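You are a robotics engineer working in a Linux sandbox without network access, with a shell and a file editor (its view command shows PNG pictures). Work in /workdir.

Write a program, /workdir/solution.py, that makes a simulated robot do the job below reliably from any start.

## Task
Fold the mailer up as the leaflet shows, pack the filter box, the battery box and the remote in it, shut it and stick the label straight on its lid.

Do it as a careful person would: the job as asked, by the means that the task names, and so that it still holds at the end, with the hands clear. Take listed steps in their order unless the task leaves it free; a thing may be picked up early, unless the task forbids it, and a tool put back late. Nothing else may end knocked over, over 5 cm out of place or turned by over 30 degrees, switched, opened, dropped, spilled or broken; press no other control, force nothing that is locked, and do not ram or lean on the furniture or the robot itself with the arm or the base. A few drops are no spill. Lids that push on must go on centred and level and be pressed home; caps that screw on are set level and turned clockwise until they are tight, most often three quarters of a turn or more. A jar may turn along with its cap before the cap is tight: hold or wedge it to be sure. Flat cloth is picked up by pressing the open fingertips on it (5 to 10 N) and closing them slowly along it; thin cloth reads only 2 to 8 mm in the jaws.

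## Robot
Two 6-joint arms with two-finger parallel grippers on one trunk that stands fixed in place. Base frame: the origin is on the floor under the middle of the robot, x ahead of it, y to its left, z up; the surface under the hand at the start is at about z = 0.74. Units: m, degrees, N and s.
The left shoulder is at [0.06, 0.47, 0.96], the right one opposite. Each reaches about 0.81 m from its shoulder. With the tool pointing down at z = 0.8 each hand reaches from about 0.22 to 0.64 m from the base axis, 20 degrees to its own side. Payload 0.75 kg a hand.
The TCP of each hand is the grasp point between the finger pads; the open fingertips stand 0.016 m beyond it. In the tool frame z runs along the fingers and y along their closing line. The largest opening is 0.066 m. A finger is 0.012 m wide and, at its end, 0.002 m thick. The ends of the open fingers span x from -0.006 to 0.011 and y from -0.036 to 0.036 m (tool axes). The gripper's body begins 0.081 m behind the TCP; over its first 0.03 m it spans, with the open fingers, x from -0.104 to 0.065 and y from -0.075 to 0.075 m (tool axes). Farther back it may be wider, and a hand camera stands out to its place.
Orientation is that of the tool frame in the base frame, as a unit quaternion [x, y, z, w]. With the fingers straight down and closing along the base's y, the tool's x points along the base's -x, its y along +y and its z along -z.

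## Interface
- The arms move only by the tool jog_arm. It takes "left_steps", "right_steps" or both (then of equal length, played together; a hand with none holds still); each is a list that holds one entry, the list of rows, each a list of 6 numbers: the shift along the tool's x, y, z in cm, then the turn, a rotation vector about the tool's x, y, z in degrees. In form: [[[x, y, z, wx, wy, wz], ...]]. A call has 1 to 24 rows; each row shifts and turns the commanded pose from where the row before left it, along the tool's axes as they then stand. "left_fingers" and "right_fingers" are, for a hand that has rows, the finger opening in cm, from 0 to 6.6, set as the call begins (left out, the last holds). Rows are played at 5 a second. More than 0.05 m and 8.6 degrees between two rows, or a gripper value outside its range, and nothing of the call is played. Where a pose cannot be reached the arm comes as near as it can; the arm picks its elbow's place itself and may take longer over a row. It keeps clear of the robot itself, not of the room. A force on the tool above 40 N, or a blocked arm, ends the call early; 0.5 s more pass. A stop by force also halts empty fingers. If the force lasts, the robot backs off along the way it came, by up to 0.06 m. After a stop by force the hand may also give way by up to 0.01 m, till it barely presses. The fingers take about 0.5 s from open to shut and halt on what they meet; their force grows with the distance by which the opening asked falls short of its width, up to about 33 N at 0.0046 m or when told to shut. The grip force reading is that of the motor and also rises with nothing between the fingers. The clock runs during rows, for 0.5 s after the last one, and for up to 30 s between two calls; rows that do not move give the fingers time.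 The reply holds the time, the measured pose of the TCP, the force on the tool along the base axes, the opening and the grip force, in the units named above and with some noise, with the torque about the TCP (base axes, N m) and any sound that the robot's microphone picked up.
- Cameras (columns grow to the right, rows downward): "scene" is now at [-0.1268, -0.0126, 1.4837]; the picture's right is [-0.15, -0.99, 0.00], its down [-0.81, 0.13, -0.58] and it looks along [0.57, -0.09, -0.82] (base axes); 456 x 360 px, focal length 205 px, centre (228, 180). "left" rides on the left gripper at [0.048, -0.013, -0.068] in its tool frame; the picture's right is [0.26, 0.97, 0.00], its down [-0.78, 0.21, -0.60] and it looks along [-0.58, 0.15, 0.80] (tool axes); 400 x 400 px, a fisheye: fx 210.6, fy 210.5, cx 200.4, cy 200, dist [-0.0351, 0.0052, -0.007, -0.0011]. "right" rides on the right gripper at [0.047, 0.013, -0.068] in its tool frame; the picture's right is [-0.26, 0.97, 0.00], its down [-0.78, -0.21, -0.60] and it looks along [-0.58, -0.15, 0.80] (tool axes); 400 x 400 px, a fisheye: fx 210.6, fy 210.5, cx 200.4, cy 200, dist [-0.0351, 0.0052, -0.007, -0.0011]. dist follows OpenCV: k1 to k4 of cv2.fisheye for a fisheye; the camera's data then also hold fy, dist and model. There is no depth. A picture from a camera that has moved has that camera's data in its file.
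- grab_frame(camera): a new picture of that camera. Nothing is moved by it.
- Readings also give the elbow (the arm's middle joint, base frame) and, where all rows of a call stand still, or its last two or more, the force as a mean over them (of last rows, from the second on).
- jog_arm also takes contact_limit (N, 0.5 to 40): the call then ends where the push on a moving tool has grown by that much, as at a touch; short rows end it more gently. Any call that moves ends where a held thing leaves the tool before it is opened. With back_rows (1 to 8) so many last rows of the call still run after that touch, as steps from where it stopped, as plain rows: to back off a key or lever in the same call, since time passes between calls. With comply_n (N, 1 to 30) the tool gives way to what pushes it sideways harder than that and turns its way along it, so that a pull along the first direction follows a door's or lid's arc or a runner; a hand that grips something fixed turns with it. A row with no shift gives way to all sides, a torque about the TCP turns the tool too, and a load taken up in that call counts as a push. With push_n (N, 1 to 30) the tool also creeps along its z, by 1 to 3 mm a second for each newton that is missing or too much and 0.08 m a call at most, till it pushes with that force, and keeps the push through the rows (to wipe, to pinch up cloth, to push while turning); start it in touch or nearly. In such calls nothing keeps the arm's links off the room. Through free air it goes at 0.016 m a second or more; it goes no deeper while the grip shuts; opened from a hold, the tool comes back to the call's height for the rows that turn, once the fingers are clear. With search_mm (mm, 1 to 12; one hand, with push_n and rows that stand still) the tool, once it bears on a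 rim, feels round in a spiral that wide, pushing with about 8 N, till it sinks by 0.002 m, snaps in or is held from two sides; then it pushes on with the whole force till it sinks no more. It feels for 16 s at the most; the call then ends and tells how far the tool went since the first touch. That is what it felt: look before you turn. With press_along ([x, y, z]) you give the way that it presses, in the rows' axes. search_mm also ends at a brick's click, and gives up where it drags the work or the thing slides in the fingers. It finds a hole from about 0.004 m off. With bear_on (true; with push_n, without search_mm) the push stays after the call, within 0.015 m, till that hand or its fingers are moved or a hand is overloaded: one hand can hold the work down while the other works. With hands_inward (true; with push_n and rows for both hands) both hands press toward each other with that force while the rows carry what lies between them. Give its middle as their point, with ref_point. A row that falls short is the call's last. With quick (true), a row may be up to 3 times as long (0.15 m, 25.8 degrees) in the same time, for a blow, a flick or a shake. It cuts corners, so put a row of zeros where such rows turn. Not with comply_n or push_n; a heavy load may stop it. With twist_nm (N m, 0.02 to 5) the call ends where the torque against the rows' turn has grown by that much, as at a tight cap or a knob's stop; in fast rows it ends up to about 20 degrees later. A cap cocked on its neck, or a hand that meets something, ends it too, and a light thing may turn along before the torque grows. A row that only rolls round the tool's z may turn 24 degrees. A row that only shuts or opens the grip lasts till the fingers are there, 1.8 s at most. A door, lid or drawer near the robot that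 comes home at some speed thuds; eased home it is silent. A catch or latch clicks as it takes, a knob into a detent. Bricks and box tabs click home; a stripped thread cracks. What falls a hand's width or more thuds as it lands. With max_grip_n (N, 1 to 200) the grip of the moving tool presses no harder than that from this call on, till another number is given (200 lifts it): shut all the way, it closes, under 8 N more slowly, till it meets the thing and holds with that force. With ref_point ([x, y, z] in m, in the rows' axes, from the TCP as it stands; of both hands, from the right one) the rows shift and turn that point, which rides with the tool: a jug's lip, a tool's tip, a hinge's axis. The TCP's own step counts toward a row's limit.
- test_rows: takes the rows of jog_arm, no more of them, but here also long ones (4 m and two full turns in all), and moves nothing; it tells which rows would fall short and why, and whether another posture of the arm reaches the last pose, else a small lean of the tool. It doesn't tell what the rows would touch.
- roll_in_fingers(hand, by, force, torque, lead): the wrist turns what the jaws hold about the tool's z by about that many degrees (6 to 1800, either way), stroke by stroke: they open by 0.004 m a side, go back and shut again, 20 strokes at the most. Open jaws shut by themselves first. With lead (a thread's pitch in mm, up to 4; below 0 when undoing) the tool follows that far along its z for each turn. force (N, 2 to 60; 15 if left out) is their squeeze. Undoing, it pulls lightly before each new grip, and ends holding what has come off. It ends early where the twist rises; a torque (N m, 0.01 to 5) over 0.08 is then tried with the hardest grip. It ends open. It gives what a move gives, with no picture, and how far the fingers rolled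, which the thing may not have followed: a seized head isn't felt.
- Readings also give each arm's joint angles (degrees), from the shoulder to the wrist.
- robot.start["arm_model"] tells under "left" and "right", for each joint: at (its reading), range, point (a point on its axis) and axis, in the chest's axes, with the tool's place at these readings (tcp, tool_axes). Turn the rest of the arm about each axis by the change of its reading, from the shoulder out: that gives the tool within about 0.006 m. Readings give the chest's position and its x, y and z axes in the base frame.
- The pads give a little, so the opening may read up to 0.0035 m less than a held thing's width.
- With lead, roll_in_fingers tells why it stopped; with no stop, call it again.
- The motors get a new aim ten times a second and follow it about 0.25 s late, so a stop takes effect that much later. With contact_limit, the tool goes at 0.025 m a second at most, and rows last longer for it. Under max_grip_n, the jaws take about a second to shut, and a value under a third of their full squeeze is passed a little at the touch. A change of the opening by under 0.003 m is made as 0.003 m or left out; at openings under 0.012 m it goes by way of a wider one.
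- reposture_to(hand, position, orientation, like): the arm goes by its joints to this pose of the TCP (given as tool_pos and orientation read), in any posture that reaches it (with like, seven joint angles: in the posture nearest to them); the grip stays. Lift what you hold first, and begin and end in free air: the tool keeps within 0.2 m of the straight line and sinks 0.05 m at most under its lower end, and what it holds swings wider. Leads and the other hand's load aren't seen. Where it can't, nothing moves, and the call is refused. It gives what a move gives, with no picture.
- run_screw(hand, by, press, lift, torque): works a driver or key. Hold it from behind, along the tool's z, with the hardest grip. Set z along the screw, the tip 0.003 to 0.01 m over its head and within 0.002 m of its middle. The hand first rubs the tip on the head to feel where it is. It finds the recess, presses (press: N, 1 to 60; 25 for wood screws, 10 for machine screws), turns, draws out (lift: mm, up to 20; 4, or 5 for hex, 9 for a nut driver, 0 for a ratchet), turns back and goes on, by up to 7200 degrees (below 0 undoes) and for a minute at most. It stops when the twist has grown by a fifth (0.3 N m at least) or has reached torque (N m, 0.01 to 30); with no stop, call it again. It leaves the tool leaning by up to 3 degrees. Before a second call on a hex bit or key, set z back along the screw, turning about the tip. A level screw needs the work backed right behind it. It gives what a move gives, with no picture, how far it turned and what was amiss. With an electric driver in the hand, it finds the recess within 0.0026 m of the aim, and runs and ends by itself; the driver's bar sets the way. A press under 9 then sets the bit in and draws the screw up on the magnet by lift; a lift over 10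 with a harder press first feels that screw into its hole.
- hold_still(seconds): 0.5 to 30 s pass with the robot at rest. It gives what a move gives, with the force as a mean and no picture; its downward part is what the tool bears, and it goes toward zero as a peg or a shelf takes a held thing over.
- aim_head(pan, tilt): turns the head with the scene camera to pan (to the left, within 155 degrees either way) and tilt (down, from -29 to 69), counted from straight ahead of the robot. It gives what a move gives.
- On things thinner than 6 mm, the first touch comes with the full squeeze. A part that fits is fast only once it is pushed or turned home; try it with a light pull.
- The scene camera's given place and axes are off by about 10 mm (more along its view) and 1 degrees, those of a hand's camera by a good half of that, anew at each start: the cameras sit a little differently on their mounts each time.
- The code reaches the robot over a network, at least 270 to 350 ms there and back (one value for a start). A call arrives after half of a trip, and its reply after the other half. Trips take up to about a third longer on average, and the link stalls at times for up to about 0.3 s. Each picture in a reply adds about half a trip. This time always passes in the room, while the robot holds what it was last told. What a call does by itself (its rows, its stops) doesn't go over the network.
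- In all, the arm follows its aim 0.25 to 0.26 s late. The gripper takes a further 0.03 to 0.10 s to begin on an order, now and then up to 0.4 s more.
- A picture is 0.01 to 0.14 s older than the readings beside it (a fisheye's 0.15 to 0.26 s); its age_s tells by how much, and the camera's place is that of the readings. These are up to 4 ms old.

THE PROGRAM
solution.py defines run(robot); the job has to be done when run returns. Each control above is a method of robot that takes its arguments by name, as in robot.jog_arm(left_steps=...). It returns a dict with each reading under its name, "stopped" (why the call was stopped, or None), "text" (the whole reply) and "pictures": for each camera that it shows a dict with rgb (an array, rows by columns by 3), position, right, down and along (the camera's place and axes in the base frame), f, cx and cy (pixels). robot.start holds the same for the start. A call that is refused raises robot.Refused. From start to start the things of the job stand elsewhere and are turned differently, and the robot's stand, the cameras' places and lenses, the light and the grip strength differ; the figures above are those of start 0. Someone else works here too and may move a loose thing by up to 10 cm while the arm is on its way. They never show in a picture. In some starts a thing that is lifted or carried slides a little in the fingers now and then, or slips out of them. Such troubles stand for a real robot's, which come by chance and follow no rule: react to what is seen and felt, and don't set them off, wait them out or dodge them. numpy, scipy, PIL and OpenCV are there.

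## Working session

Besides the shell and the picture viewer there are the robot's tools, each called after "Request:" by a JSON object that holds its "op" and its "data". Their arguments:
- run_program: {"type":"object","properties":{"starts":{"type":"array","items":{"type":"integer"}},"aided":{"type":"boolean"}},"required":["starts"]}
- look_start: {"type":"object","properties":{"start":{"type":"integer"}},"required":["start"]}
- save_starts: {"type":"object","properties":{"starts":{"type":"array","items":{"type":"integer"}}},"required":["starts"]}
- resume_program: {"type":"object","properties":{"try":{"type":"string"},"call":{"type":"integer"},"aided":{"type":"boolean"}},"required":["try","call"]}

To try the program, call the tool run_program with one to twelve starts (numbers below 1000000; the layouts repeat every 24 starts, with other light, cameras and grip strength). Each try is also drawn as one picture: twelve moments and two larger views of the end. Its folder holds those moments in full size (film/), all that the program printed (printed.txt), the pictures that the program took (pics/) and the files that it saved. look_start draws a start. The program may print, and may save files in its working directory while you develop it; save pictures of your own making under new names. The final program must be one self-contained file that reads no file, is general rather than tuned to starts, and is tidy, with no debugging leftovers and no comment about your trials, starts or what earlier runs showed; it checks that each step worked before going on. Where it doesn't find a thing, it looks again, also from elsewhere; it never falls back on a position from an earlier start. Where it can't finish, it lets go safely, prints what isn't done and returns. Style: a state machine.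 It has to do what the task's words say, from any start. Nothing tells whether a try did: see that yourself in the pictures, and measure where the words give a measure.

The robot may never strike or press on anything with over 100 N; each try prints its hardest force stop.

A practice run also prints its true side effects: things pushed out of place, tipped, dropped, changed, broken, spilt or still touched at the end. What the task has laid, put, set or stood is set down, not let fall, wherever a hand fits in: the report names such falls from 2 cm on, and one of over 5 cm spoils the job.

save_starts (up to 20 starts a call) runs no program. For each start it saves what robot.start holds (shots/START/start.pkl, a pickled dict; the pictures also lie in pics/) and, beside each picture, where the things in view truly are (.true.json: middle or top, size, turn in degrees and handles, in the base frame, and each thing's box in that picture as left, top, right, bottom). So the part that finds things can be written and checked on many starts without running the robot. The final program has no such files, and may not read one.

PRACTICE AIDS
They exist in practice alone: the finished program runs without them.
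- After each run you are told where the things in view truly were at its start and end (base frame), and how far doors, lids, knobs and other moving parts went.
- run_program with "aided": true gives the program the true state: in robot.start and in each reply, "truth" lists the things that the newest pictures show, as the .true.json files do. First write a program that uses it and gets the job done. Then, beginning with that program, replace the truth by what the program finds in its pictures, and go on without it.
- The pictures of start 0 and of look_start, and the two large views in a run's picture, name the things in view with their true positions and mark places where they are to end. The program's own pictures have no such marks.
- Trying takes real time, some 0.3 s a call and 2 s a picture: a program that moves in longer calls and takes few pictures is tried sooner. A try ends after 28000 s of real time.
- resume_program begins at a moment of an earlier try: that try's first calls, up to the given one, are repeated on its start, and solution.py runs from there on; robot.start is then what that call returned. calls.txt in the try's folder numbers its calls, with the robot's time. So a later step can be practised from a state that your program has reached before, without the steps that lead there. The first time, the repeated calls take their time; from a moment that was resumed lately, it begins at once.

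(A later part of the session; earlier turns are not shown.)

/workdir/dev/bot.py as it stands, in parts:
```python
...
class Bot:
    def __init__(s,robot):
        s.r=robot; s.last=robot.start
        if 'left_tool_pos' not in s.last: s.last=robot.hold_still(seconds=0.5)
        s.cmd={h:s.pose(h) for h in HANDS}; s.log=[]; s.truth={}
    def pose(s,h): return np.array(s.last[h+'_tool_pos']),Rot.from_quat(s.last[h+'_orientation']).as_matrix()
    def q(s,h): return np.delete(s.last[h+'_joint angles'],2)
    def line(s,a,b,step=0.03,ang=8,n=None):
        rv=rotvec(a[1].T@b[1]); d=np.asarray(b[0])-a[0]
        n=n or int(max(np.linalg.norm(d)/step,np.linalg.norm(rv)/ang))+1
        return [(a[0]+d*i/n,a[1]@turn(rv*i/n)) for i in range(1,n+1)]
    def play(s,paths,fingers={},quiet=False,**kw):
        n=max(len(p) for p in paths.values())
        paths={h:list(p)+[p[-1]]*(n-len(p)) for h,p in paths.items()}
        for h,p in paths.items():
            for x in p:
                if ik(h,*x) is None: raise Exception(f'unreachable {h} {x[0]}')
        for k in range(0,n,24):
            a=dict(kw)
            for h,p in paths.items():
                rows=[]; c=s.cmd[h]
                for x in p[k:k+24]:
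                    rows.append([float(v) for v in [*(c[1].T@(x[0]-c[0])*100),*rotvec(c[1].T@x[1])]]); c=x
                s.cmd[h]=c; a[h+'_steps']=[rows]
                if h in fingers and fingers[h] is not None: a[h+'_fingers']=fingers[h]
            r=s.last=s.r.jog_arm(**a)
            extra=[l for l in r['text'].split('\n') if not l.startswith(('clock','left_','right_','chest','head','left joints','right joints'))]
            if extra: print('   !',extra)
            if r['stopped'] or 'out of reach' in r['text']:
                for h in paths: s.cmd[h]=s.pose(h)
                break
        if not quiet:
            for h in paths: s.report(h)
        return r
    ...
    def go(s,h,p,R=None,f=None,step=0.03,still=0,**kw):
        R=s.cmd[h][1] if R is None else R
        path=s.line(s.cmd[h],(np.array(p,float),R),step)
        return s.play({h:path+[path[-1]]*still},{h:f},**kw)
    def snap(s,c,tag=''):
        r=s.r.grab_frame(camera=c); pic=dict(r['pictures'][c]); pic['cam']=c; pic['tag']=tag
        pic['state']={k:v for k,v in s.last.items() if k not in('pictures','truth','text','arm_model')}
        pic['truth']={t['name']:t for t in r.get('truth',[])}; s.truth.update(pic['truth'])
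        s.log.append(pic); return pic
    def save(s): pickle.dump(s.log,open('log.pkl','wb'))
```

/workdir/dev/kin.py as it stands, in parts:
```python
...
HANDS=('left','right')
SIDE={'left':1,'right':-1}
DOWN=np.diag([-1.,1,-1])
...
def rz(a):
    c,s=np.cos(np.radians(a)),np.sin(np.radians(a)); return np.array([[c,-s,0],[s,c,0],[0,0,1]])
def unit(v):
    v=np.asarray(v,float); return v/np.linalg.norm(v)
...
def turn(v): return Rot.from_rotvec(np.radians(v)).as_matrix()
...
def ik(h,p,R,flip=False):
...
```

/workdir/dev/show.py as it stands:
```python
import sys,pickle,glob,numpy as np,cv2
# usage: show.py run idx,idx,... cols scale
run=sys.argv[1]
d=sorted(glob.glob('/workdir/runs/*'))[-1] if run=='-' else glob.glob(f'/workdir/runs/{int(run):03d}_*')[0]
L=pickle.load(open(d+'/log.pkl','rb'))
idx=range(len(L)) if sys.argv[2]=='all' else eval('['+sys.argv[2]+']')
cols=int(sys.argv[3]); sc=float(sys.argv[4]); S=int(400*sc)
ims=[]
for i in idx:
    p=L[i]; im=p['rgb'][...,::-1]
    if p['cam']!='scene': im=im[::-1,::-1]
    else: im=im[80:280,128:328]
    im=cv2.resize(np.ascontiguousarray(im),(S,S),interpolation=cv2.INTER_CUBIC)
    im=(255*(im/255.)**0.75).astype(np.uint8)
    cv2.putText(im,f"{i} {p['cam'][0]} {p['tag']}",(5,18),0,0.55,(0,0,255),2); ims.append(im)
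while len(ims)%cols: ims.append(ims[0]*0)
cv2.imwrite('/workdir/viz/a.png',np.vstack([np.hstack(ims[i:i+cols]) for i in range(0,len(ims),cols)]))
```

View /workdir/viz/a.png

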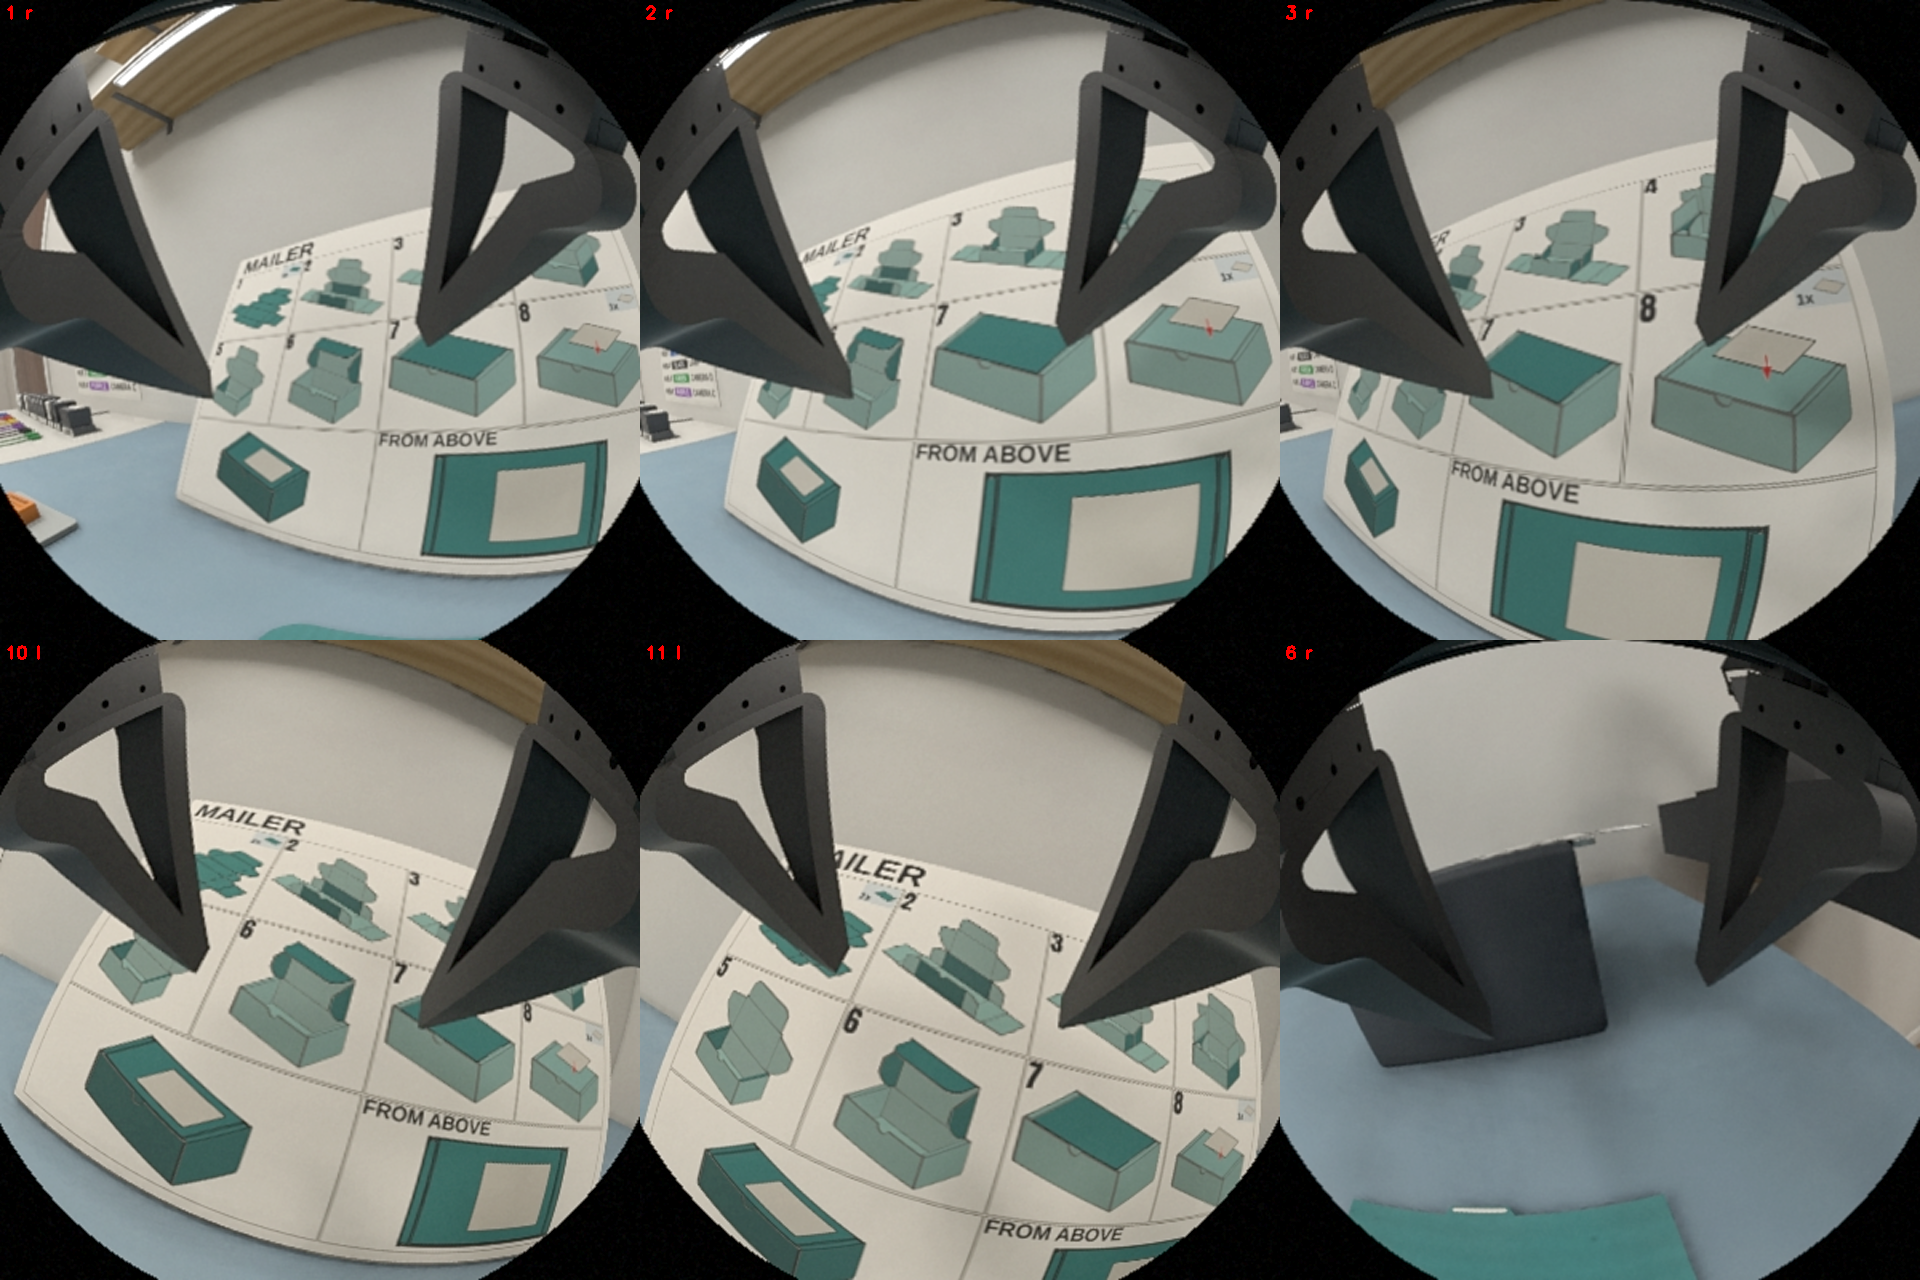

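```bash
cd /workdir
python3 - <<'EOF'
import re
s=open('/workdir/dev/bot.py').read()
s=s.replace("r=s.last=s.r.jog_arm(**a)","r=s.last=s.r.jog_arm(**a)\n            s.moves.append(({h:p[k:k+24] for h,p in paths.items()},{k_:v for k_,v in r.items() if k_ not in('pictures','truth','text')}))")
s=s.replace("s.log=[];","s.log=[]; s.moves=[];")
s=s.replace("pic['tag']=tag","pic['tag']=tag; pic['nmove']=len(s.moves)")
s=s.replace("pickle.dump(s.log,open('log.pkl','wb'))","pickle.dump(s.log,open('log.pkl','wb')); pickle.dump(s.moves,open('moves.pkl','wb'))")
open('/workdir/dev/bot.py','w').write(s)
EOF
cat > solution.py <<'EOF'
import sys; sys.path.insert(0,'/workdir/dev')
from bot import *
def run(robot):
    b=Bot(robot); rng=np.random.default_rng(1)
    T={t['name']:t for t in robot.start['truth']}; c=np.array(T['mailer']['centre'])
    try:
        for h in HANDS: b.go(h,[0.33,0.3*SIDE[h],1.03],DOWN,quiet=True)
        b.snap('scene')
        for h in HANDS:
            n=0
            while n<26:
                p=c+[rng.uniform(-0.05,0.17),SIDE[h]*rng.uniform(-0.1,0.15),rng.uniform(0.06,0.2)]
                R=turn([-SIDE[h]*rng.uniform(-5,40),rng.uniform(-10,35),0])@rz(-SIDE[h]*rng.uniform(-40,110))@DOWN
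                path=b.line(b.cmd[h],(p,R))
                Q=[ik(h,*x) for x in path]
                if any(q is None or q[2]<40 or q[4]<20 or q[4]>115 or abs(q[5])>165 or abs(q[3])>100 for q in Q): continue
                b.go(h,p,R,f=[6.6,0,0,0,3][n%5],still=2,quiet=True); b.snap(h); n+=1
            b.go(h,[0.33,0.3*SIDE[h],1.03],DOWN,quiet=True)
    finally: b.save()
EOF
```

```text
(no output)
```

Request:
{"op": "run_program", "data": {"starts": [5,11,2], "aided": true}}

```text
start 5: the program ran to its end; ended at 188 s after 109 calls; force stops 0; side effects: none; picture: runs/006_start5/film.png
truly, at the start (base frame, m): mailer middle [0.349, -0.001, 0.742], turned -90.0 degrees; filter box middle [0.467, 0.324, 0.756], turned -74.0 degrees; mailer inside top [0.353, -0.001, 0.743], turned -90.0 degrees; battery box middle [0.544, 0.345, 0.757], turned -68.0 degrees; remote middle [0.393, 0.303, 0.757], turned -81.0 degrees; label middle [0.306, -0.354, 0.815], turned -90.0 degrees; mailer right outer wall middle [0.348, -0.121, 0.742], turned to -0.0 degrees (shut 90.0, open 0.0); mailer back wall middle [0.432, -0.001, 0.741], turned to 0.0 degrees (shut 90.0, open 0.0); mailer right back ear middle [0.43, -0.109, 0.741], turned to 0.0 degrees (shut 90.0, open 0.0); mailer front wall middle [0.266, 0.0, 0.742], turned to -0.0 degrees (shut 90.0, open 0.0); mailer right front ear middle [0.267, -0.108, 0.742], turned to -0.0 degrees (shut 90.0, open 0.0); mailer right wall top middle [0.348, -0.156, 0.742], turned to -0.0 degrees (shut 90.0, open 0.0); mailer right inner wall middle [0.348, -0.19, 0.742], turned to -0.0 degrees (shut 90.0, open 0.0); mailer left inner wall middle [0.349, 0.188, 0.741], turned to -0.0 degrees (shut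 90.0, open 0.0); mailer left wall top middle [0.349, 0.154, 0.742], turned to -0.0 degrees (shut 90.0, open 0.0); mailer lid middle [0.513, -0.002, 0.741], turned to -0.0 degrees (shut 90.0, open 0.0)
truly, at the end (base frame, m): mailer middle [0.349, -0.001, 0.742], turned -90.0 degrees; filter box middle [0.467, 0.324, 0.756], turned -74.0 degrees; mailer inside top [0.353, -0.001, 0.743], turned -90.0 degrees; battery box middle [0.544, 0.345, 0.757], turned -68.0 degrees; remote middle [0.393, 0.303, 0.757], turned -81.0 degrees; label middle [0.306, -0.354, 0.815], turned -90.0 degrees; label feeder middle [0.354, -0.354, 0.777], turned -90.0 degrees; mailer right inner wall middle [0.348, -0.19, 0.742], turned to -0.0 degrees (shut 90.0, open 0.0); mailer left inner wall middle [0.349, 0.188, 0.741], turned to -0.0 degrees (shut 90.0, open 0.0); order board middle [0.462, 0.322, 0.744], turned -75.0 degrees; mailer right wall top middle [0.348, -0.156, 0.742], turned to -0.0 degrees (shut 90.0, open 0.0); mailer left wall top middle [0.349, 0.154, 0.742], turned to -0.0 degrees (shut 90.0, open 0.0); mailer left outer wall middle [0.349, 0.119, 0.742], turned to 0.0 degrees (shut 90.0, open 0.0); mailer right outer wall middle [0.348, -0.121, 0.742], turned to -0.0 degrees (shut 90.0, open 0.0); mailer left front ear middle [0.267, 0.107, 0.742], turned to -0.0 degrees (shut 90.0, open 0.0); mailer right front ear middle [0.267, -0.108, 0.742], turned to -0.0 degrees (shut 90.0, open 0.0)
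truly, parts that move: mailer right outer wall turns from 90 (shut) to 0 (open) degrees: -0 at the start, -0 to -0 on the way, -0 at the end; mailer back wall turns from 90 (shut) to 0 (open) degrees: 0 at the start, 0 to 0 on the way, 0 at the end; mailer right back ear turns from 90 (shut) to 0 (open) degrees: 0 at the start, 0 to 0 on the way, 0 at the end; mailer front wall turns from 90 (shut) to 0 (open) degrees: -0 at the start, -0 to -0 on the way, -0 at the end; mailer right front ear turns from 90 (shut) to 0 (open) degrees: -0 at the start, -0 to -0 on the way, -0 at the end; mailer right wall top turns from 90 (shut) to 0 (open) degrees: -0 at the start, -0 to -0 on the way, -0 at the end; mailer right inner wall turns from 90 (shut) to 0 (open) degrees: -0 at the start, -0 to -0 on the way, -0 at the end; mailer left inner wall turns from 90 (shut) to 0 (open) degrees: -0 at the start, -0 to -0 on the way, -0 at the end

start 11: the program ran to its end; ended at 189 s after 109 calls; force stops 0; side effects: none; picture: runs/006_start11/film.png
truly, at the start (base frame, m): mailer middle [0.331, -0.056, 0.741], turned -89.0 degrees; filter box middle [0.424, 0.338, 0.756], turned 163.0 degrees; mailer inside top [0.335, -0.056, 0.743], turned -89.0 degrees; battery box middle [0.401, 0.262, 0.756], turned 170.0 degrees; remote middle [0.447, 0.412, 0.756], turned 157.0 degrees; label middle [0.311, -0.388, 0.815], turned -56.0 degrees; mailer back wall middle [0.414, -0.054, 0.741], turned to -0.0 degrees (shut 90.0, open 0.0); mailer front wall middle [0.248, -0.058, 0.741], turned to 0.0 degrees (shut 90.0, open 0.0); mailer left outer wall middle [0.328, 0.064, 0.741], turned to -0.0 degrees (shut 90.0, open 0.0); mailer left back ear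 middle [0.41, 0.053, 0.741], turned to 0.0 degrees (shut 90.0, open 0.0); mailer right outer wall middle [0.334, -0.176, 0.741], turned to -0.0 degrees (shut 90.0, open 0.0); mailer right back ear middle [0.415, -0.162, 0.741], turned to 0.0 degrees (shut 90.0, open 0.0); mailer left front ear middle [0.247, 0.05, 0.741], turned to -0.0 degrees (shut 90.0, open 0.0); mailer lid middle [0.495, -0.052, 0.741], turned to -0.0 degrees (shut 90.0, open 0.0); mailer left wall top middle [0.328, 0.099, 0.741], turned to -0.0 degrees (shut 90.0, open 0.0); mailer right front ear middle [0.252, -0.165, 0.741], turned to -0.0 degrees (shut 90.0, open 0.0)
truly, at the end (base frame, m): mailer middle [0.331, -0.056, 0.741], turned -89.0 degrees; filter box middle [0.424, 0.338, 0.756], turned 163.0 degrees; mailer inside top [0.335, -0.056, 0.743], turned -89.0 degrees; battery box middle [0.401, 0.262, 0.756], turned 170.0 degrees; remote middle [0.447, 0.412, 0.756], turned 157.0 degrees; label middle [0.311, -0.388, 0.815], turned -56.0 degrees; label feeder middle [0.351, -0.361, 0.777], turned -56.0 degrees; mailer right inner wall middle [0.335, -0.245, 0.741], turned to -0.0 degrees (shut 90.0, open 0.0); mailer right wall top middle [0.334, -0.211, 0.741], turned to -0.0 degrees (shut 90.0, open 0.0); order board middle [0.426, 0.343, 0.744], turned 163.0 degrees; mailer right outer wall middle [0.334, -0.176, 0.741], turned to -0.0 degrees (shut 90.0, open 0.0); mailer right front ear middle [0.252, -0.165, 0.741], turned to -0.0 degrees (shut 90.0, open 0.0); mailer right back ear middle [0.415, -0.162, 0.741], turned to 0.0 degrees (shut 90.0, open 0.0); mailer left inner wall middle [0.327, 0.133, 0.741], turned to -0.0 degrees (shut 90.0, open 0.0); mailer left wall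 top middle [0.328, 0.099, 0.741], turned to -0.0 degrees (shut 90.0, open 0.0); mailer right lid wing middle [0.497, -0.153, 0.741], turned to 0.0 degrees (shut 90.0, open 0.0)
truly, parts that move: mailer back wall turns from 90 (shut) to 0 (open) degrees: -0 at the start, -0 to -0 on the way, -0 at the end; mailer front wall turns from 90 (shut) to 0 (open) degrees: 0 at the start, 0 to 0 on the way, 0 at the end; mailer left outer wall turns from 90 (shut) to 0 (open) degrees: -0 at the start, -0 to -0 on the way, -0 at the end; mailer left back ear turns from 90 (shut) to 0 (open) degrees: 0 at the start, 0 to 0 on the way, 0 at the end; mailer right outer wall turns from 90 (shut) to 0 (open) degrees: -0 at the start, -0 to -0 on the way, -0 at the end; mailer right back ear turns from 90 (shut) to 0 (open) degrees: 0 at the start, 0 to 0 on the way, 0 at the end; mailer left front ear turns from 90 (shut) to 0 (open) degrees: -0 at the start, -0 to -0 on the way, -0 at the end; mailer lid turns from 90 (shut) to 0 (open) degrees: -0 at the start, -0 to -0 on the way, -0 at the end

start 2: the program ran to its end; ended at 179 s after 109 calls; force stops 0; side effects: none; picture: runs/006_start2/film.png
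truly, at the start (base frame, m): mailer middle [0.347, 0.01, 0.741], turned -69.0 degrees; filter box middle [0.444, 0.343, 0.756], turned 108.0 degrees; mailer inside top [0.351, 0.011, 0.743], turned -69.0 degrees; battery box middle [0.368, 0.319, 0.756], turned 115.0 degrees; remote middle [0.518, 0.367, 0.756], turned 102.0 degrees; label middle [0.389, -0.322, 0.815], turned -76.0 degrees; order board middle [0.449, 0.345, 0.744], turned 108.0 degrees; mailer left lid wing middle [0.465, 0.162, 0.741], turned to 0.0 degrees (shut 90.0, open 0.0); mailer left back ear middle [0.385, 0.139, 0.741], turned to 0.0 degrees (shut 90.0, open 0.0); mailer front wall middle [0.27, -0.02, 0.741], turned to 0.0 degrees (shut 90.0, open 0.0); mailer left inner wall middle [0.28, 0.186, 0.741], turned to -0.0 degrees (shut 90.0, open 0.0); mailer left front ear middle [0.233, 0.081, 0.741], turned to -0.0 degrees (shut 90.0, open 0.0); mailer left wall top middle [0.292, 0.154, 0.741], turned to -0.0 degrees (shut 90.0, open 0.0); mailer right front ear middle [0.309, -0.12, 0.741], turned to -0.0 degrees (shut 90.0, open 0.0); mailer left outer wall middle [0.304, 0.122, 0.741], turned to -0.0 degrees (shut 90.0, open 0.0); mailer right outer wall middle [0.39, -0.102, 0.741], turned to -0.0 degrees (shut 90.0, open 0.0)
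truly, at the end (base frame, m): mailer middle [0.347, 0.01, 0.741], turned -69.0 degrees; filter box middle [0.444, 0.343, 0.756], turned 108.0 degrees; mailer inside top [0.351, 0.011, 0.743], turned -69.0 degrees; battery box middle [0.368, 0.319, 0.756], turned 115.0 degrees; remote middle [0.518, 0.367, 0.756], turned 102.0 degrees; label middle [0.389, -0.322, 0.815], turned -76.0 degrees; label feeder middle [0.436, -0.311, 0.777], turned -76.0 degrees; order board middle [0.449, 0.345, 0.744], turned 108.0 degrees; mailer left inner wall middle [0.28, 0.186, 0.741], turned to -0.0 degrees (shut 90.0, open 0.0); mailer left wall top middle [0.292, 0.154, 0.741], turned to -0.0 degrees (shut 90.0, open 0.0); mailer right inner wall middle [0.414, -0.167, 0.741], turned to -0.0 degrees (shut 90.0, open 0.0); mailer left back ear middle [0.385, 0.139, 0.741], turned to 0.0 degrees (shut 90.0, open 0.0); mailer right wall top middle [0.402, -0.135, 0.741], turned to -0.0 degrees (shut 90.0, open 0.0); mailer right front ear middle [0.309, -0.12, 0.741], turned to -0.0 degrees (shut 90.0, open 0.0); mailer left outer wall middle [0.304, 0.122, 0.741], turned to -0.0 degrees (shut 90.0, open 0.0); mailer left lid wing middle [0.465, 0.162, 0.741], turned to 0.0 degrees (shut 90.0, open 0.0)
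truly, parts that move: mailer left lid wing turns from 90 (shut) to 0 (open) degrees: 0 at the start, 0 to 0 on the way, 0 at the end; mailer left back ear turns from 90 (shut) to 0 (open) degrees: 0 at the start, 0 to 0 on the way, 0 at the end; mailer front wall turns from 90 (shut) to 0 (open) degrees: 0 at the start, 0 to 0 on the way, 0 at the end; mailer left inner wall turns from 90 (shut) to 0 (open) degrees: -0 at the start, -0 to -0 on the way, -0 at the end; mailer left front ear turns from 90 (shut) to 0 (open) degrees: -0 at the start, -0 to -0 on the way, -0 at the end; mailer left wall top turns from 90 (shut) to 0 (open) degrees: -0 at the start, -0 to -0 on the way, -0 at the end; mailer right front ear turns from 90 (shut) to 0 (open) degrees: -0 at the start, -0 to -0 on the way, -0 at the end; mailer left outer wall turns from 90 (shut) to 0 (open) degrees: -0 at the start, -0 to -0 on the way, -0 at the end
```

```bash
cd /workdir; ls runs; python3 dev/show.py 6 "*range(1,13)" 4 1.0
```

```text
002_start1
004_start5
005_start5
006_start11
006_start2
006_start5
```

View /workdir/viz/a.png

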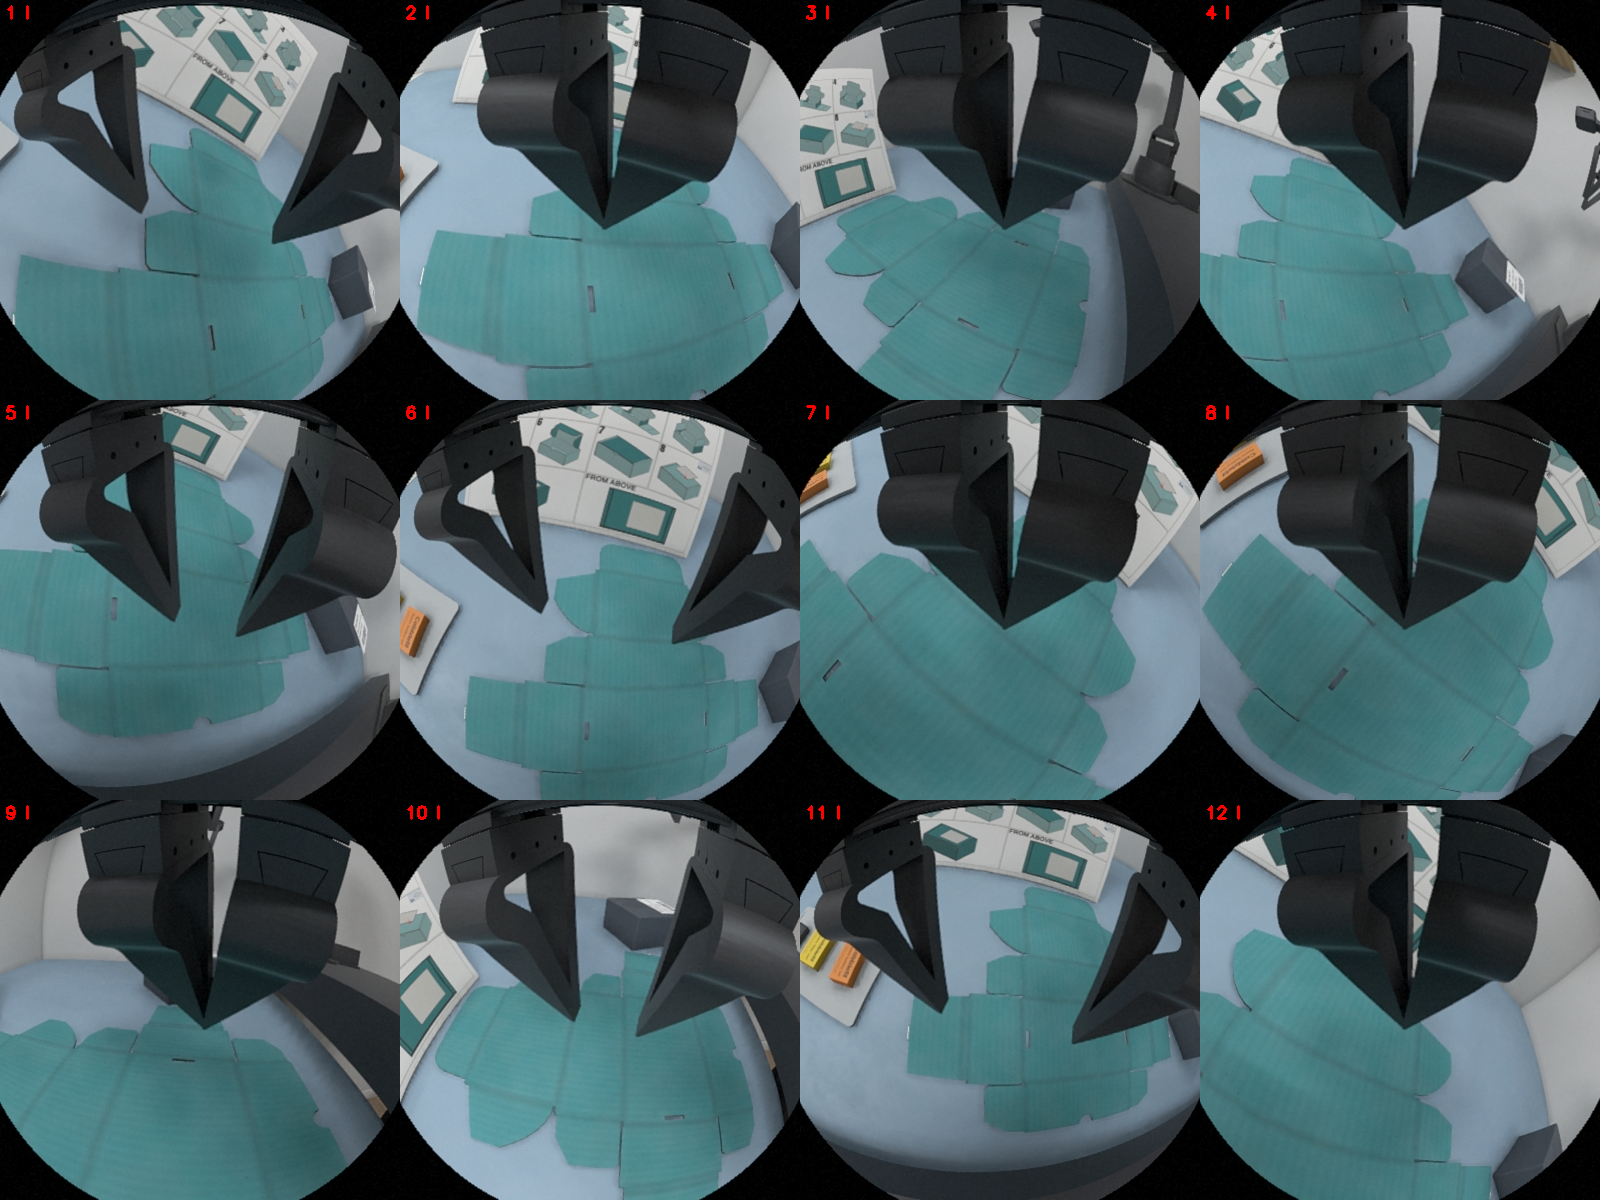

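```bash
cd /workdir; cat > dev/cam.py <<'EOF'
from kin import *
import cv2
from scipy.ndimage import map_coordinates
def campose(p): return np.array(p['position'],float),Rot.from_matrix(np.column_stack([p['right'],p['down'],p['along']])).as_matrix()
def project(p,X,pose=None):
    c,R=pose if pose is not None else campose(p)
    Y=(np.asarray(X)-c)@R
    if 'dist' not in p: return Y[...,:2]/Y[...,2:]*p['f']+[p['cx']-0.5,p['cy']-0.5]
    r=np.hypot(Y[...,0],Y[...,1])+1e-12; t=np.arctan2(r,Y[...,2]); t=np.minimum(t,1.45); k=p['dist']; t2=t*t
    d=t*(1+t2*(k[0]+t2*(k[1]+t2*(k[2]+t2*k[3]))))/r
    return np.stack([Y[...,0]*d*p['f']+p['cx']-0.5,Y[...,1]*d*p['fy']+p['cy']-0.5],-1)
def sample(im,uv): return map_coordinates(im,[uv[...,1],uv[...,0]],order=1,mode='nearest')
def tealness(rgb):
    x=cv2.GaussianBlur(rgb.astype(np.float32),(0,0),0.6)
    return (2*x[...,1]-x[...,0]-x[...,2])/(x.sum(-1)+30)
EOF
cat > dev/outline0.py <<'EOF'
from cam import *
import pickle,sys
from scipy.optimize import least_squares
half=np.array([(-113.7,0),(-113.7,108),(-98,130),(-54,130),(-51.5,130),(-51.5,151),(-49,151),(-49,219.5),(49,219.5),(49,151),(51.5,151),(51.5,130),(98,130),(113.7,108),(113.7,80),(120,80),(135,108),(165,128),(195,128),(211,80),(214,75),(255,75),(270,58),(270,0)])/1000
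poly=np.vstack([half,half[::-1]*[1,-1]])
def pts(poly,d=0.004):
    P=[];N=[]
    for a,b in zip(poly,np.roll(poly,-1,0)):
        l=np.linalg.norm(b-a)
        if l<0.006: continue
        n=int(l/d)
        for t in (np.arange(n)+.5)/n: P.append(a+(b-a)*t); N.append([-(b-a)[1]/l,(b-a)[0]/l])
    return np.array(P),np.array(N)
def fit(p,o,Rm,poly):
    P,N=pts(poly); X=np.c_[P,np.full(len(P),0.0015)]@Rm.T+o; Nn=np.c_[N,np.zeros(len(N))]@Rm.T
    T=tealness(p['rgb']); V=p['rgb'].astype(np.float32).mean(-1)
    c,R=campose(p); 
    for rng in [25,25,15,15,8,8,4,4,3,3]:
        X2=X.copy(); X2[((c-X)*Nn).sum(1)>0,2]-=0.003
        uv=project(p,X2,(c,R)); tg=project(p,X2+np.cross([0,0,1],Nn)*1e-4,(c,R))-uv; tg/=np.linalg.norm(tg,axis=1)[:,None]
        n=np.c_[tg[:,1],-tg[:,0]]; n*=np.sign((n*(project(p,X2+Nn*1e-4,(c,R))-uv)).sum(1))[:,None]
        s=np.arange(-rng-2,rng+2.1,0.25); G=uv[:,None]+n[:,None]*s[None,:,None]; t=sample(T,G); v=sample(V,G)
        g=(t[:,4:-12]-t[:,12:-4]); g[(v[:,16:]<55)|(v[:,:-16]<45)]=0
        i=g.argmax(1); ok=(g.max(1)>0.035)&(np.abs(uv-200).max(1)<196)&(np.linalg.norm(uv-200,axis=1)<205)
        tgt=uv+n*s[8:-8][i][:,None]
        f=lambda x:np.r_[((project(p,X2[ok],(c+x[:3]/1000,turn(x[3:])@R))-tgt[ok])*n[ok]).sum(1),x[:3]/10,x[3:]/3]
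        r=least_squares(f,np.zeros(6),loss='cauchy',f_scale=max(rng/6,0.5)); c=c+r.x[:3]/1000; R=turn(r.x[3:])@R
    return (c,R),np.median(np.abs(r.fun)),(np.abs(r.fun)<1).sum()
if __name__=='__main__':
    L=pickle.load(open('/workdir/runs/006_start5/log.pkl','rb'))[1:]
    o=np.array([0.3487,-0.001,0.7415]); Rm=rz(-0.2)
    gx,gy=np.meshgrid(np.arange(290,-130,-1/3),np.arange(240,-240,-1/3),indexing='ij'); X=np.stack([gx,gy,gx*0+1.5],-1)/1000@Rm.T+o
    acc=0;W=0
    for p in L:
        ps,e,n=fit(p,o,Rm,poly); c0,R0_=campose(p)
        if e>0.6 or n<120: continue
        uv=project(p,X,ps).astype(np.float32); im=cv2.remap(p['rgb'],uv[...,0],uv[...,1],cv2.INTER_CUBIC).astype(np.float32)
        m=cv2.erode(cv2.morphologyEx((p['rgb'].mean(-1)>55).astype(np.uint8),cv2.MORPH_CLOSE,np.ones((5,5))),np.ones((9,9)))
        d=np.linalg.norm(X-ps[0],axis=-1)
        w=cv2.remap(m,uv[...,0],uv[...,1],cv2.INTER_NEAREST)*((ps[0][2]-0.74)/d)**10/d**4
        acc=acc+im*w[...,None]; W=W+w
    M=(acc/(W[...,None]+1e-9)); cv2.imwrite('/workdir/viz/mosaic.png',M[...,::-1])
    M=np.clip((M-40)*2,0,255).astype(np.uint8)[...,::-1].copy()
    for v in range(-120,290,20): cv2.putText(M,str(v),(0,int((290-v)*3)+4),0,0.4,(0,0,255)); cv2.line(M,(35,(290-v)*3),(45,(290-v)*3),(0,0,255))
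    for v in range(-220,240,20): cv2.putText(M,str(v),(int((240-v)*3)-12,12),0,0.4,(0,0,255)); cv2.line(M,((240-v)*3,15),((240-v)*3,25),(0,0,255))
    for q in poly*1000: cv2.circle(M,(int((240-q[1])*3),int((290-q[0])*3)),2,(0,0,255),-1)
    cv2.imwrite('/workdir/viz/a.png',M)
EOF
cd dev; time python3 outline0.py
```

```text
[ WARN:0@9.448] global loadsave.cpp:1063 imwrite_ Unsupported depth image for selected encoder is fallbacked to CV_8U.

real	0m9.901s
user	0m9.552s
sys	0m1.025s
```

View /workdir/viz/a.png

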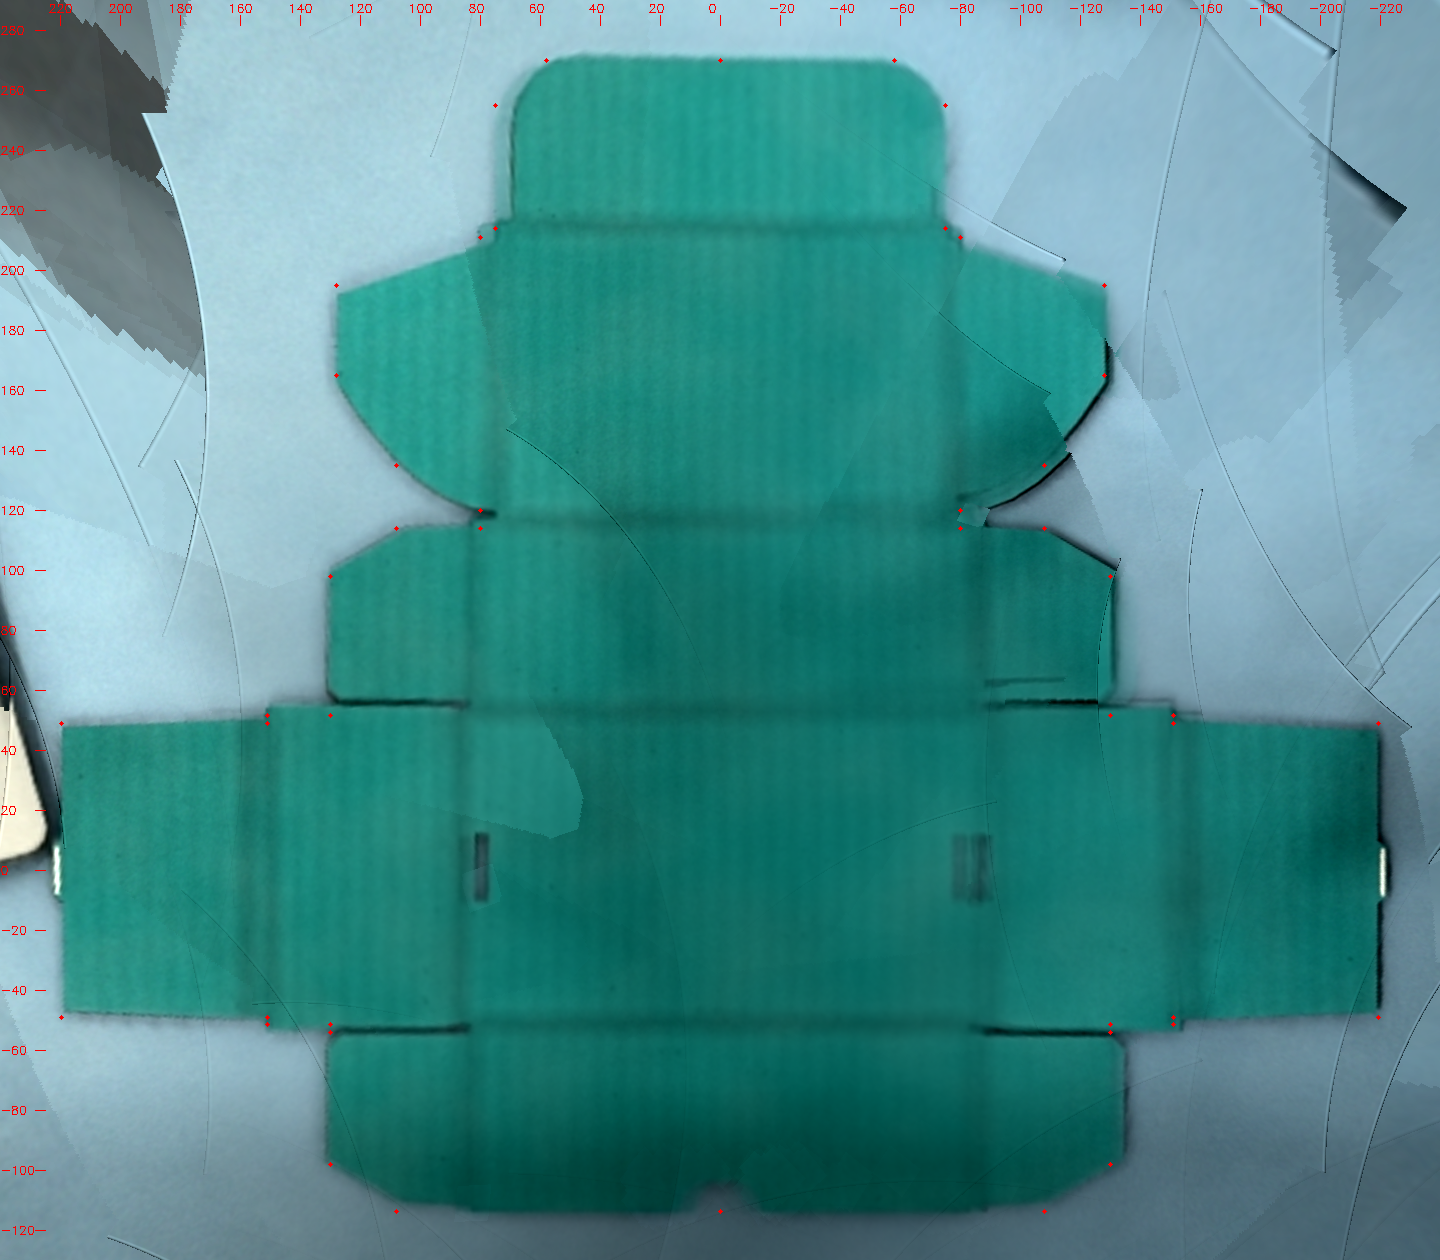

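```bash
cd /workdir; cat > dev/outline1.py <<'EOF'
from cam import *
import pickle,sys
from scipy.optimize import least_squares
half=np.array([(-113.7,12),(-113.7,84),(-112.5,86),(-111,108),(-98,130),(-57,130),(-53,131),(-53,151),(-49.5,151.5),(-48,219.5),(-12,219.5),(12,219.5),(48,219.5),(49.5,151.5),(53,151),(53,131),(57,130),(98,130),(111,108),(112.5,90),(121,90),(129,102),(143,116),(162,128),(191,128),(207,78),(215,72),(251,72),(263,66),(270,52),(270,0)])/1000
SKIP=[1,5,7,10,13,15,19,25]
CREASE=[((-51.5,-75),(-51.5,75)),((51.5,-75),(51.5,75)),((114.3,-68),(114.3,68)),((213.8,-65),(213.8,65))]+[((a,s*y),(b,s*y)) for s in(1,-1) for a,b,y in[(-45,45,88.2),(-105,-60,85),(60,105,85),(125,200,77.3)]]
CREASE=np.array(CREASE)/1000
IDX=[(i,(k+.5)/n,s) for i in range(len(half)-1) if i not in SKIP for n in [int(np.linalg.norm(half[i+1]-half[i])/0.004)] for k in range(n) for s in(1,-1)]
I=np.array([a[0] for a in IDX]);TT=np.array([a[1] for a in IDX]);SS=np.array([a[2] for a in IDX])
def pts(half):
    d=half[I+1]-half[I]; P=half[I]+d*TT[:,None]; N=np.c_[-d[:,1],d[:,0]]/np.linalg.norm(d,axis=1)[:,None]
    m=np.c_[SS*0+1,SS]; P=P*m;N=N*m
    C=np.vstack([a+(b-a)*np.linspace(0,1,12)[:,None] for a,b in CREASE]); CN=np.vstack([np.tile(unit([(b-a)[1],-(b-a)[0]]),(12,1)) for a,b in CREASE])
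    return np.vstack([P,C]),np.vstack([N,CN])
NE=len(I)
def fit(p,o,Rm,half,ps,ranges):
    P,N=pts(half); X=np.c_[P,np.full(len(P),0.0015)]@Rm.T+o; Nn=np.c_[N,np.zeros(len(N))]@Rm.T
    x=cv2.GaussianBlur(p['rgb'].astype(np.float32),(0,0),0.6); T=(x[...,1]-x[...,0])/(x[...,1]+x[...,0]+20); V=x.mean(-1)
    dark=np.percentile(V[100:300,100:300],60)*0.62
    c,R=ps; cr=np.arange(len(P))>=NE
    for rng in ranges:
        uv=project(p,X,(c,R)); tg=project(p,X+np.cross([0,0,1],Nn)*1e-4,(c,R))-uv; tg/=np.linalg.norm(tg,axis=1)[:,None]+1e-12
        n=np.c_[tg[:,1],-tg[:,0]]; sc=(n*(project(p,X+Nn*1e-4,(c,R))-uv)).sum(1)*10; n*=np.sign(sc)[:,None]; sc=np.abs(sc)
        s=np.arange(-rng-2,rng+2.1,0.25); G=uv[:,None]+n[:,None]*s[None,:,None]; t=sample(T,G); v=sample(V,G)
        g=(t[:,4:-12]-t[:,12:-4]); g[(v[:,16:]<dark)|(v[:,:-16]<dark)]=0
        G2=G[:,8:-8]; w=(n*np.maximum(sc*3.5,2)[:,None])[:,None]
        g2=((sample(V,G2+w)+sample(V,G2-w))/2/(v[:,8:-8]+1)-1)*2; g2[v.min(1)<dark]=0
        g[cr]=g2[cr] if rng<5 else 0
        i=g.argmax(1); ok=(g.max(1)>0.06)&(np.abs(uv-200).max(1)<196)&(np.linalg.norm(uv-200,axis=1)<205)
        tgt=uv+n*s[8:-8][i][:,None]
        f=lambda x:np.r_[((project(p,X[ok],(c+x[:3]/1000,turn(x[3:])@R))-tgt[ok])*n[ok]).sum(1),x[:3]/10,x[3:]/3]
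        r=least_squares(f,np.zeros(6),loss='cauchy',f_scale=max(rng/6,0.5)); c=c+r.x[:3]/1000; R=turn(r.x[3:])@R
    res=np.full(len(P),np.nan); res[ok]=-r.fun[:-6]/sc[ok]
    return (c,R),np.median(np.abs(r.fun)),(np.abs(r.fun)<1).sum(),res,(X[ok],tgt[ok],n[ok])
if __name__=='__main__':
    D=[]
    for st,o,a in [(5,[0.3487,-0.001,0.7415],-0.2),(11,[0.331,-0.056,0.7415],1.3),(2,[0.347,0.010,0.7415],20.9)]:
        for p in pickle.load(open(f'/workdir/runs/006_start{st}/log.pkl','rb'))[1:]:
            p['o']=np.array(o);p['Rm']=rz(a);p['st']=st;p['ps']=campose(p); D.append(p)
    for it in range(4):
        RES=[]
        for p in D:
            p['ps'],p['e'],p['n'],res,p['obs']=fit(p,p['o'],p['Rm'],half,p['ps'],[25,25,15,15,8,8,4,3] if it==0 else [4,3])
            if p['e']<0.5 and p['n']>130: RES.append(res)
        r=np.nanmedian(RES,0); P0,N0=pts(half)
        f=lambda x:np.r_[np.nan_to_num(((pts(half+x.reshape(-1,2)/1000)[0]-P0)*N0).sum(1)*1000-r)[:NE],x*0.3]
        if it<3: half=half+least_squares(f,np.zeros(half.size),loss='soft_l1').x.reshape(-1,2)/1000
        print(len(RES),np.median([p['e'] for p in D]),'crease',np.nanmean(r[NE:].reshape(-1,12),1).round(1))
    print((half*1000).round(1).tolist())
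    pickle.dump(D,open('/workdir/viz/calib.pkl','wb'))
EOF
cd dev; time python3 outline1.py 2>&1 | grep -v -i warn
```

```text
122 0.4378212958073835 crease [ 0.3  0.6  0.4  0.5  0.2  0.5  0.2  0.5 -0.5 -0.2  0.  -0.2]
149 0.2489020864146666 crease [ 0.3  0.6  0.4  0.5 -0.   0.2 -0.   0.1 -0.6 -0.2  0.1 -0. ]
150 0.24078422512653996 crease [ 0.3  0.5  0.3  0.4 -0.1  0.2 -0.1 -0.1 -0.6 -0.2  0.2  0.1]
149 0.24086954491042983 crease [ 0.3  0.5  0.2  0.4 -0.1  0.1 -0.2 -0.2 -0.6 -0.2  0.2  0.1]
[[-114.0, 12.0], [-113.9, 84.0], [-111.8, 86.0], [-110.5, 107.4], [-96.2, 132.2], [-57.0, 132.2], [-52.6, 131.0], [-52.3, 151.0], [-48.6, 151.5], [-45.1, 219.0], [-12.0, 219.0], [12.0, 219.2], [45.9, 218.8], [49.1, 151.5], [53.0, 151.0], [53.0, 131.0], [57.0, 131.8], [96.6, 131.9], [110.8, 107.2], [112.0, 90.0], [119.8, 90.8], [127.3, 103.2], [142.1, 117.9], [159.8, 130.3], [188.6, 130.1], [206.9, 78.0], [215.0, 71.7], [251.5, 71.6], [263.8, 66.2], [270.4, 53.7], [270.0, -0.0]]
real	0m26.863s
user	0m26.592s
sys	0m0.872s
```

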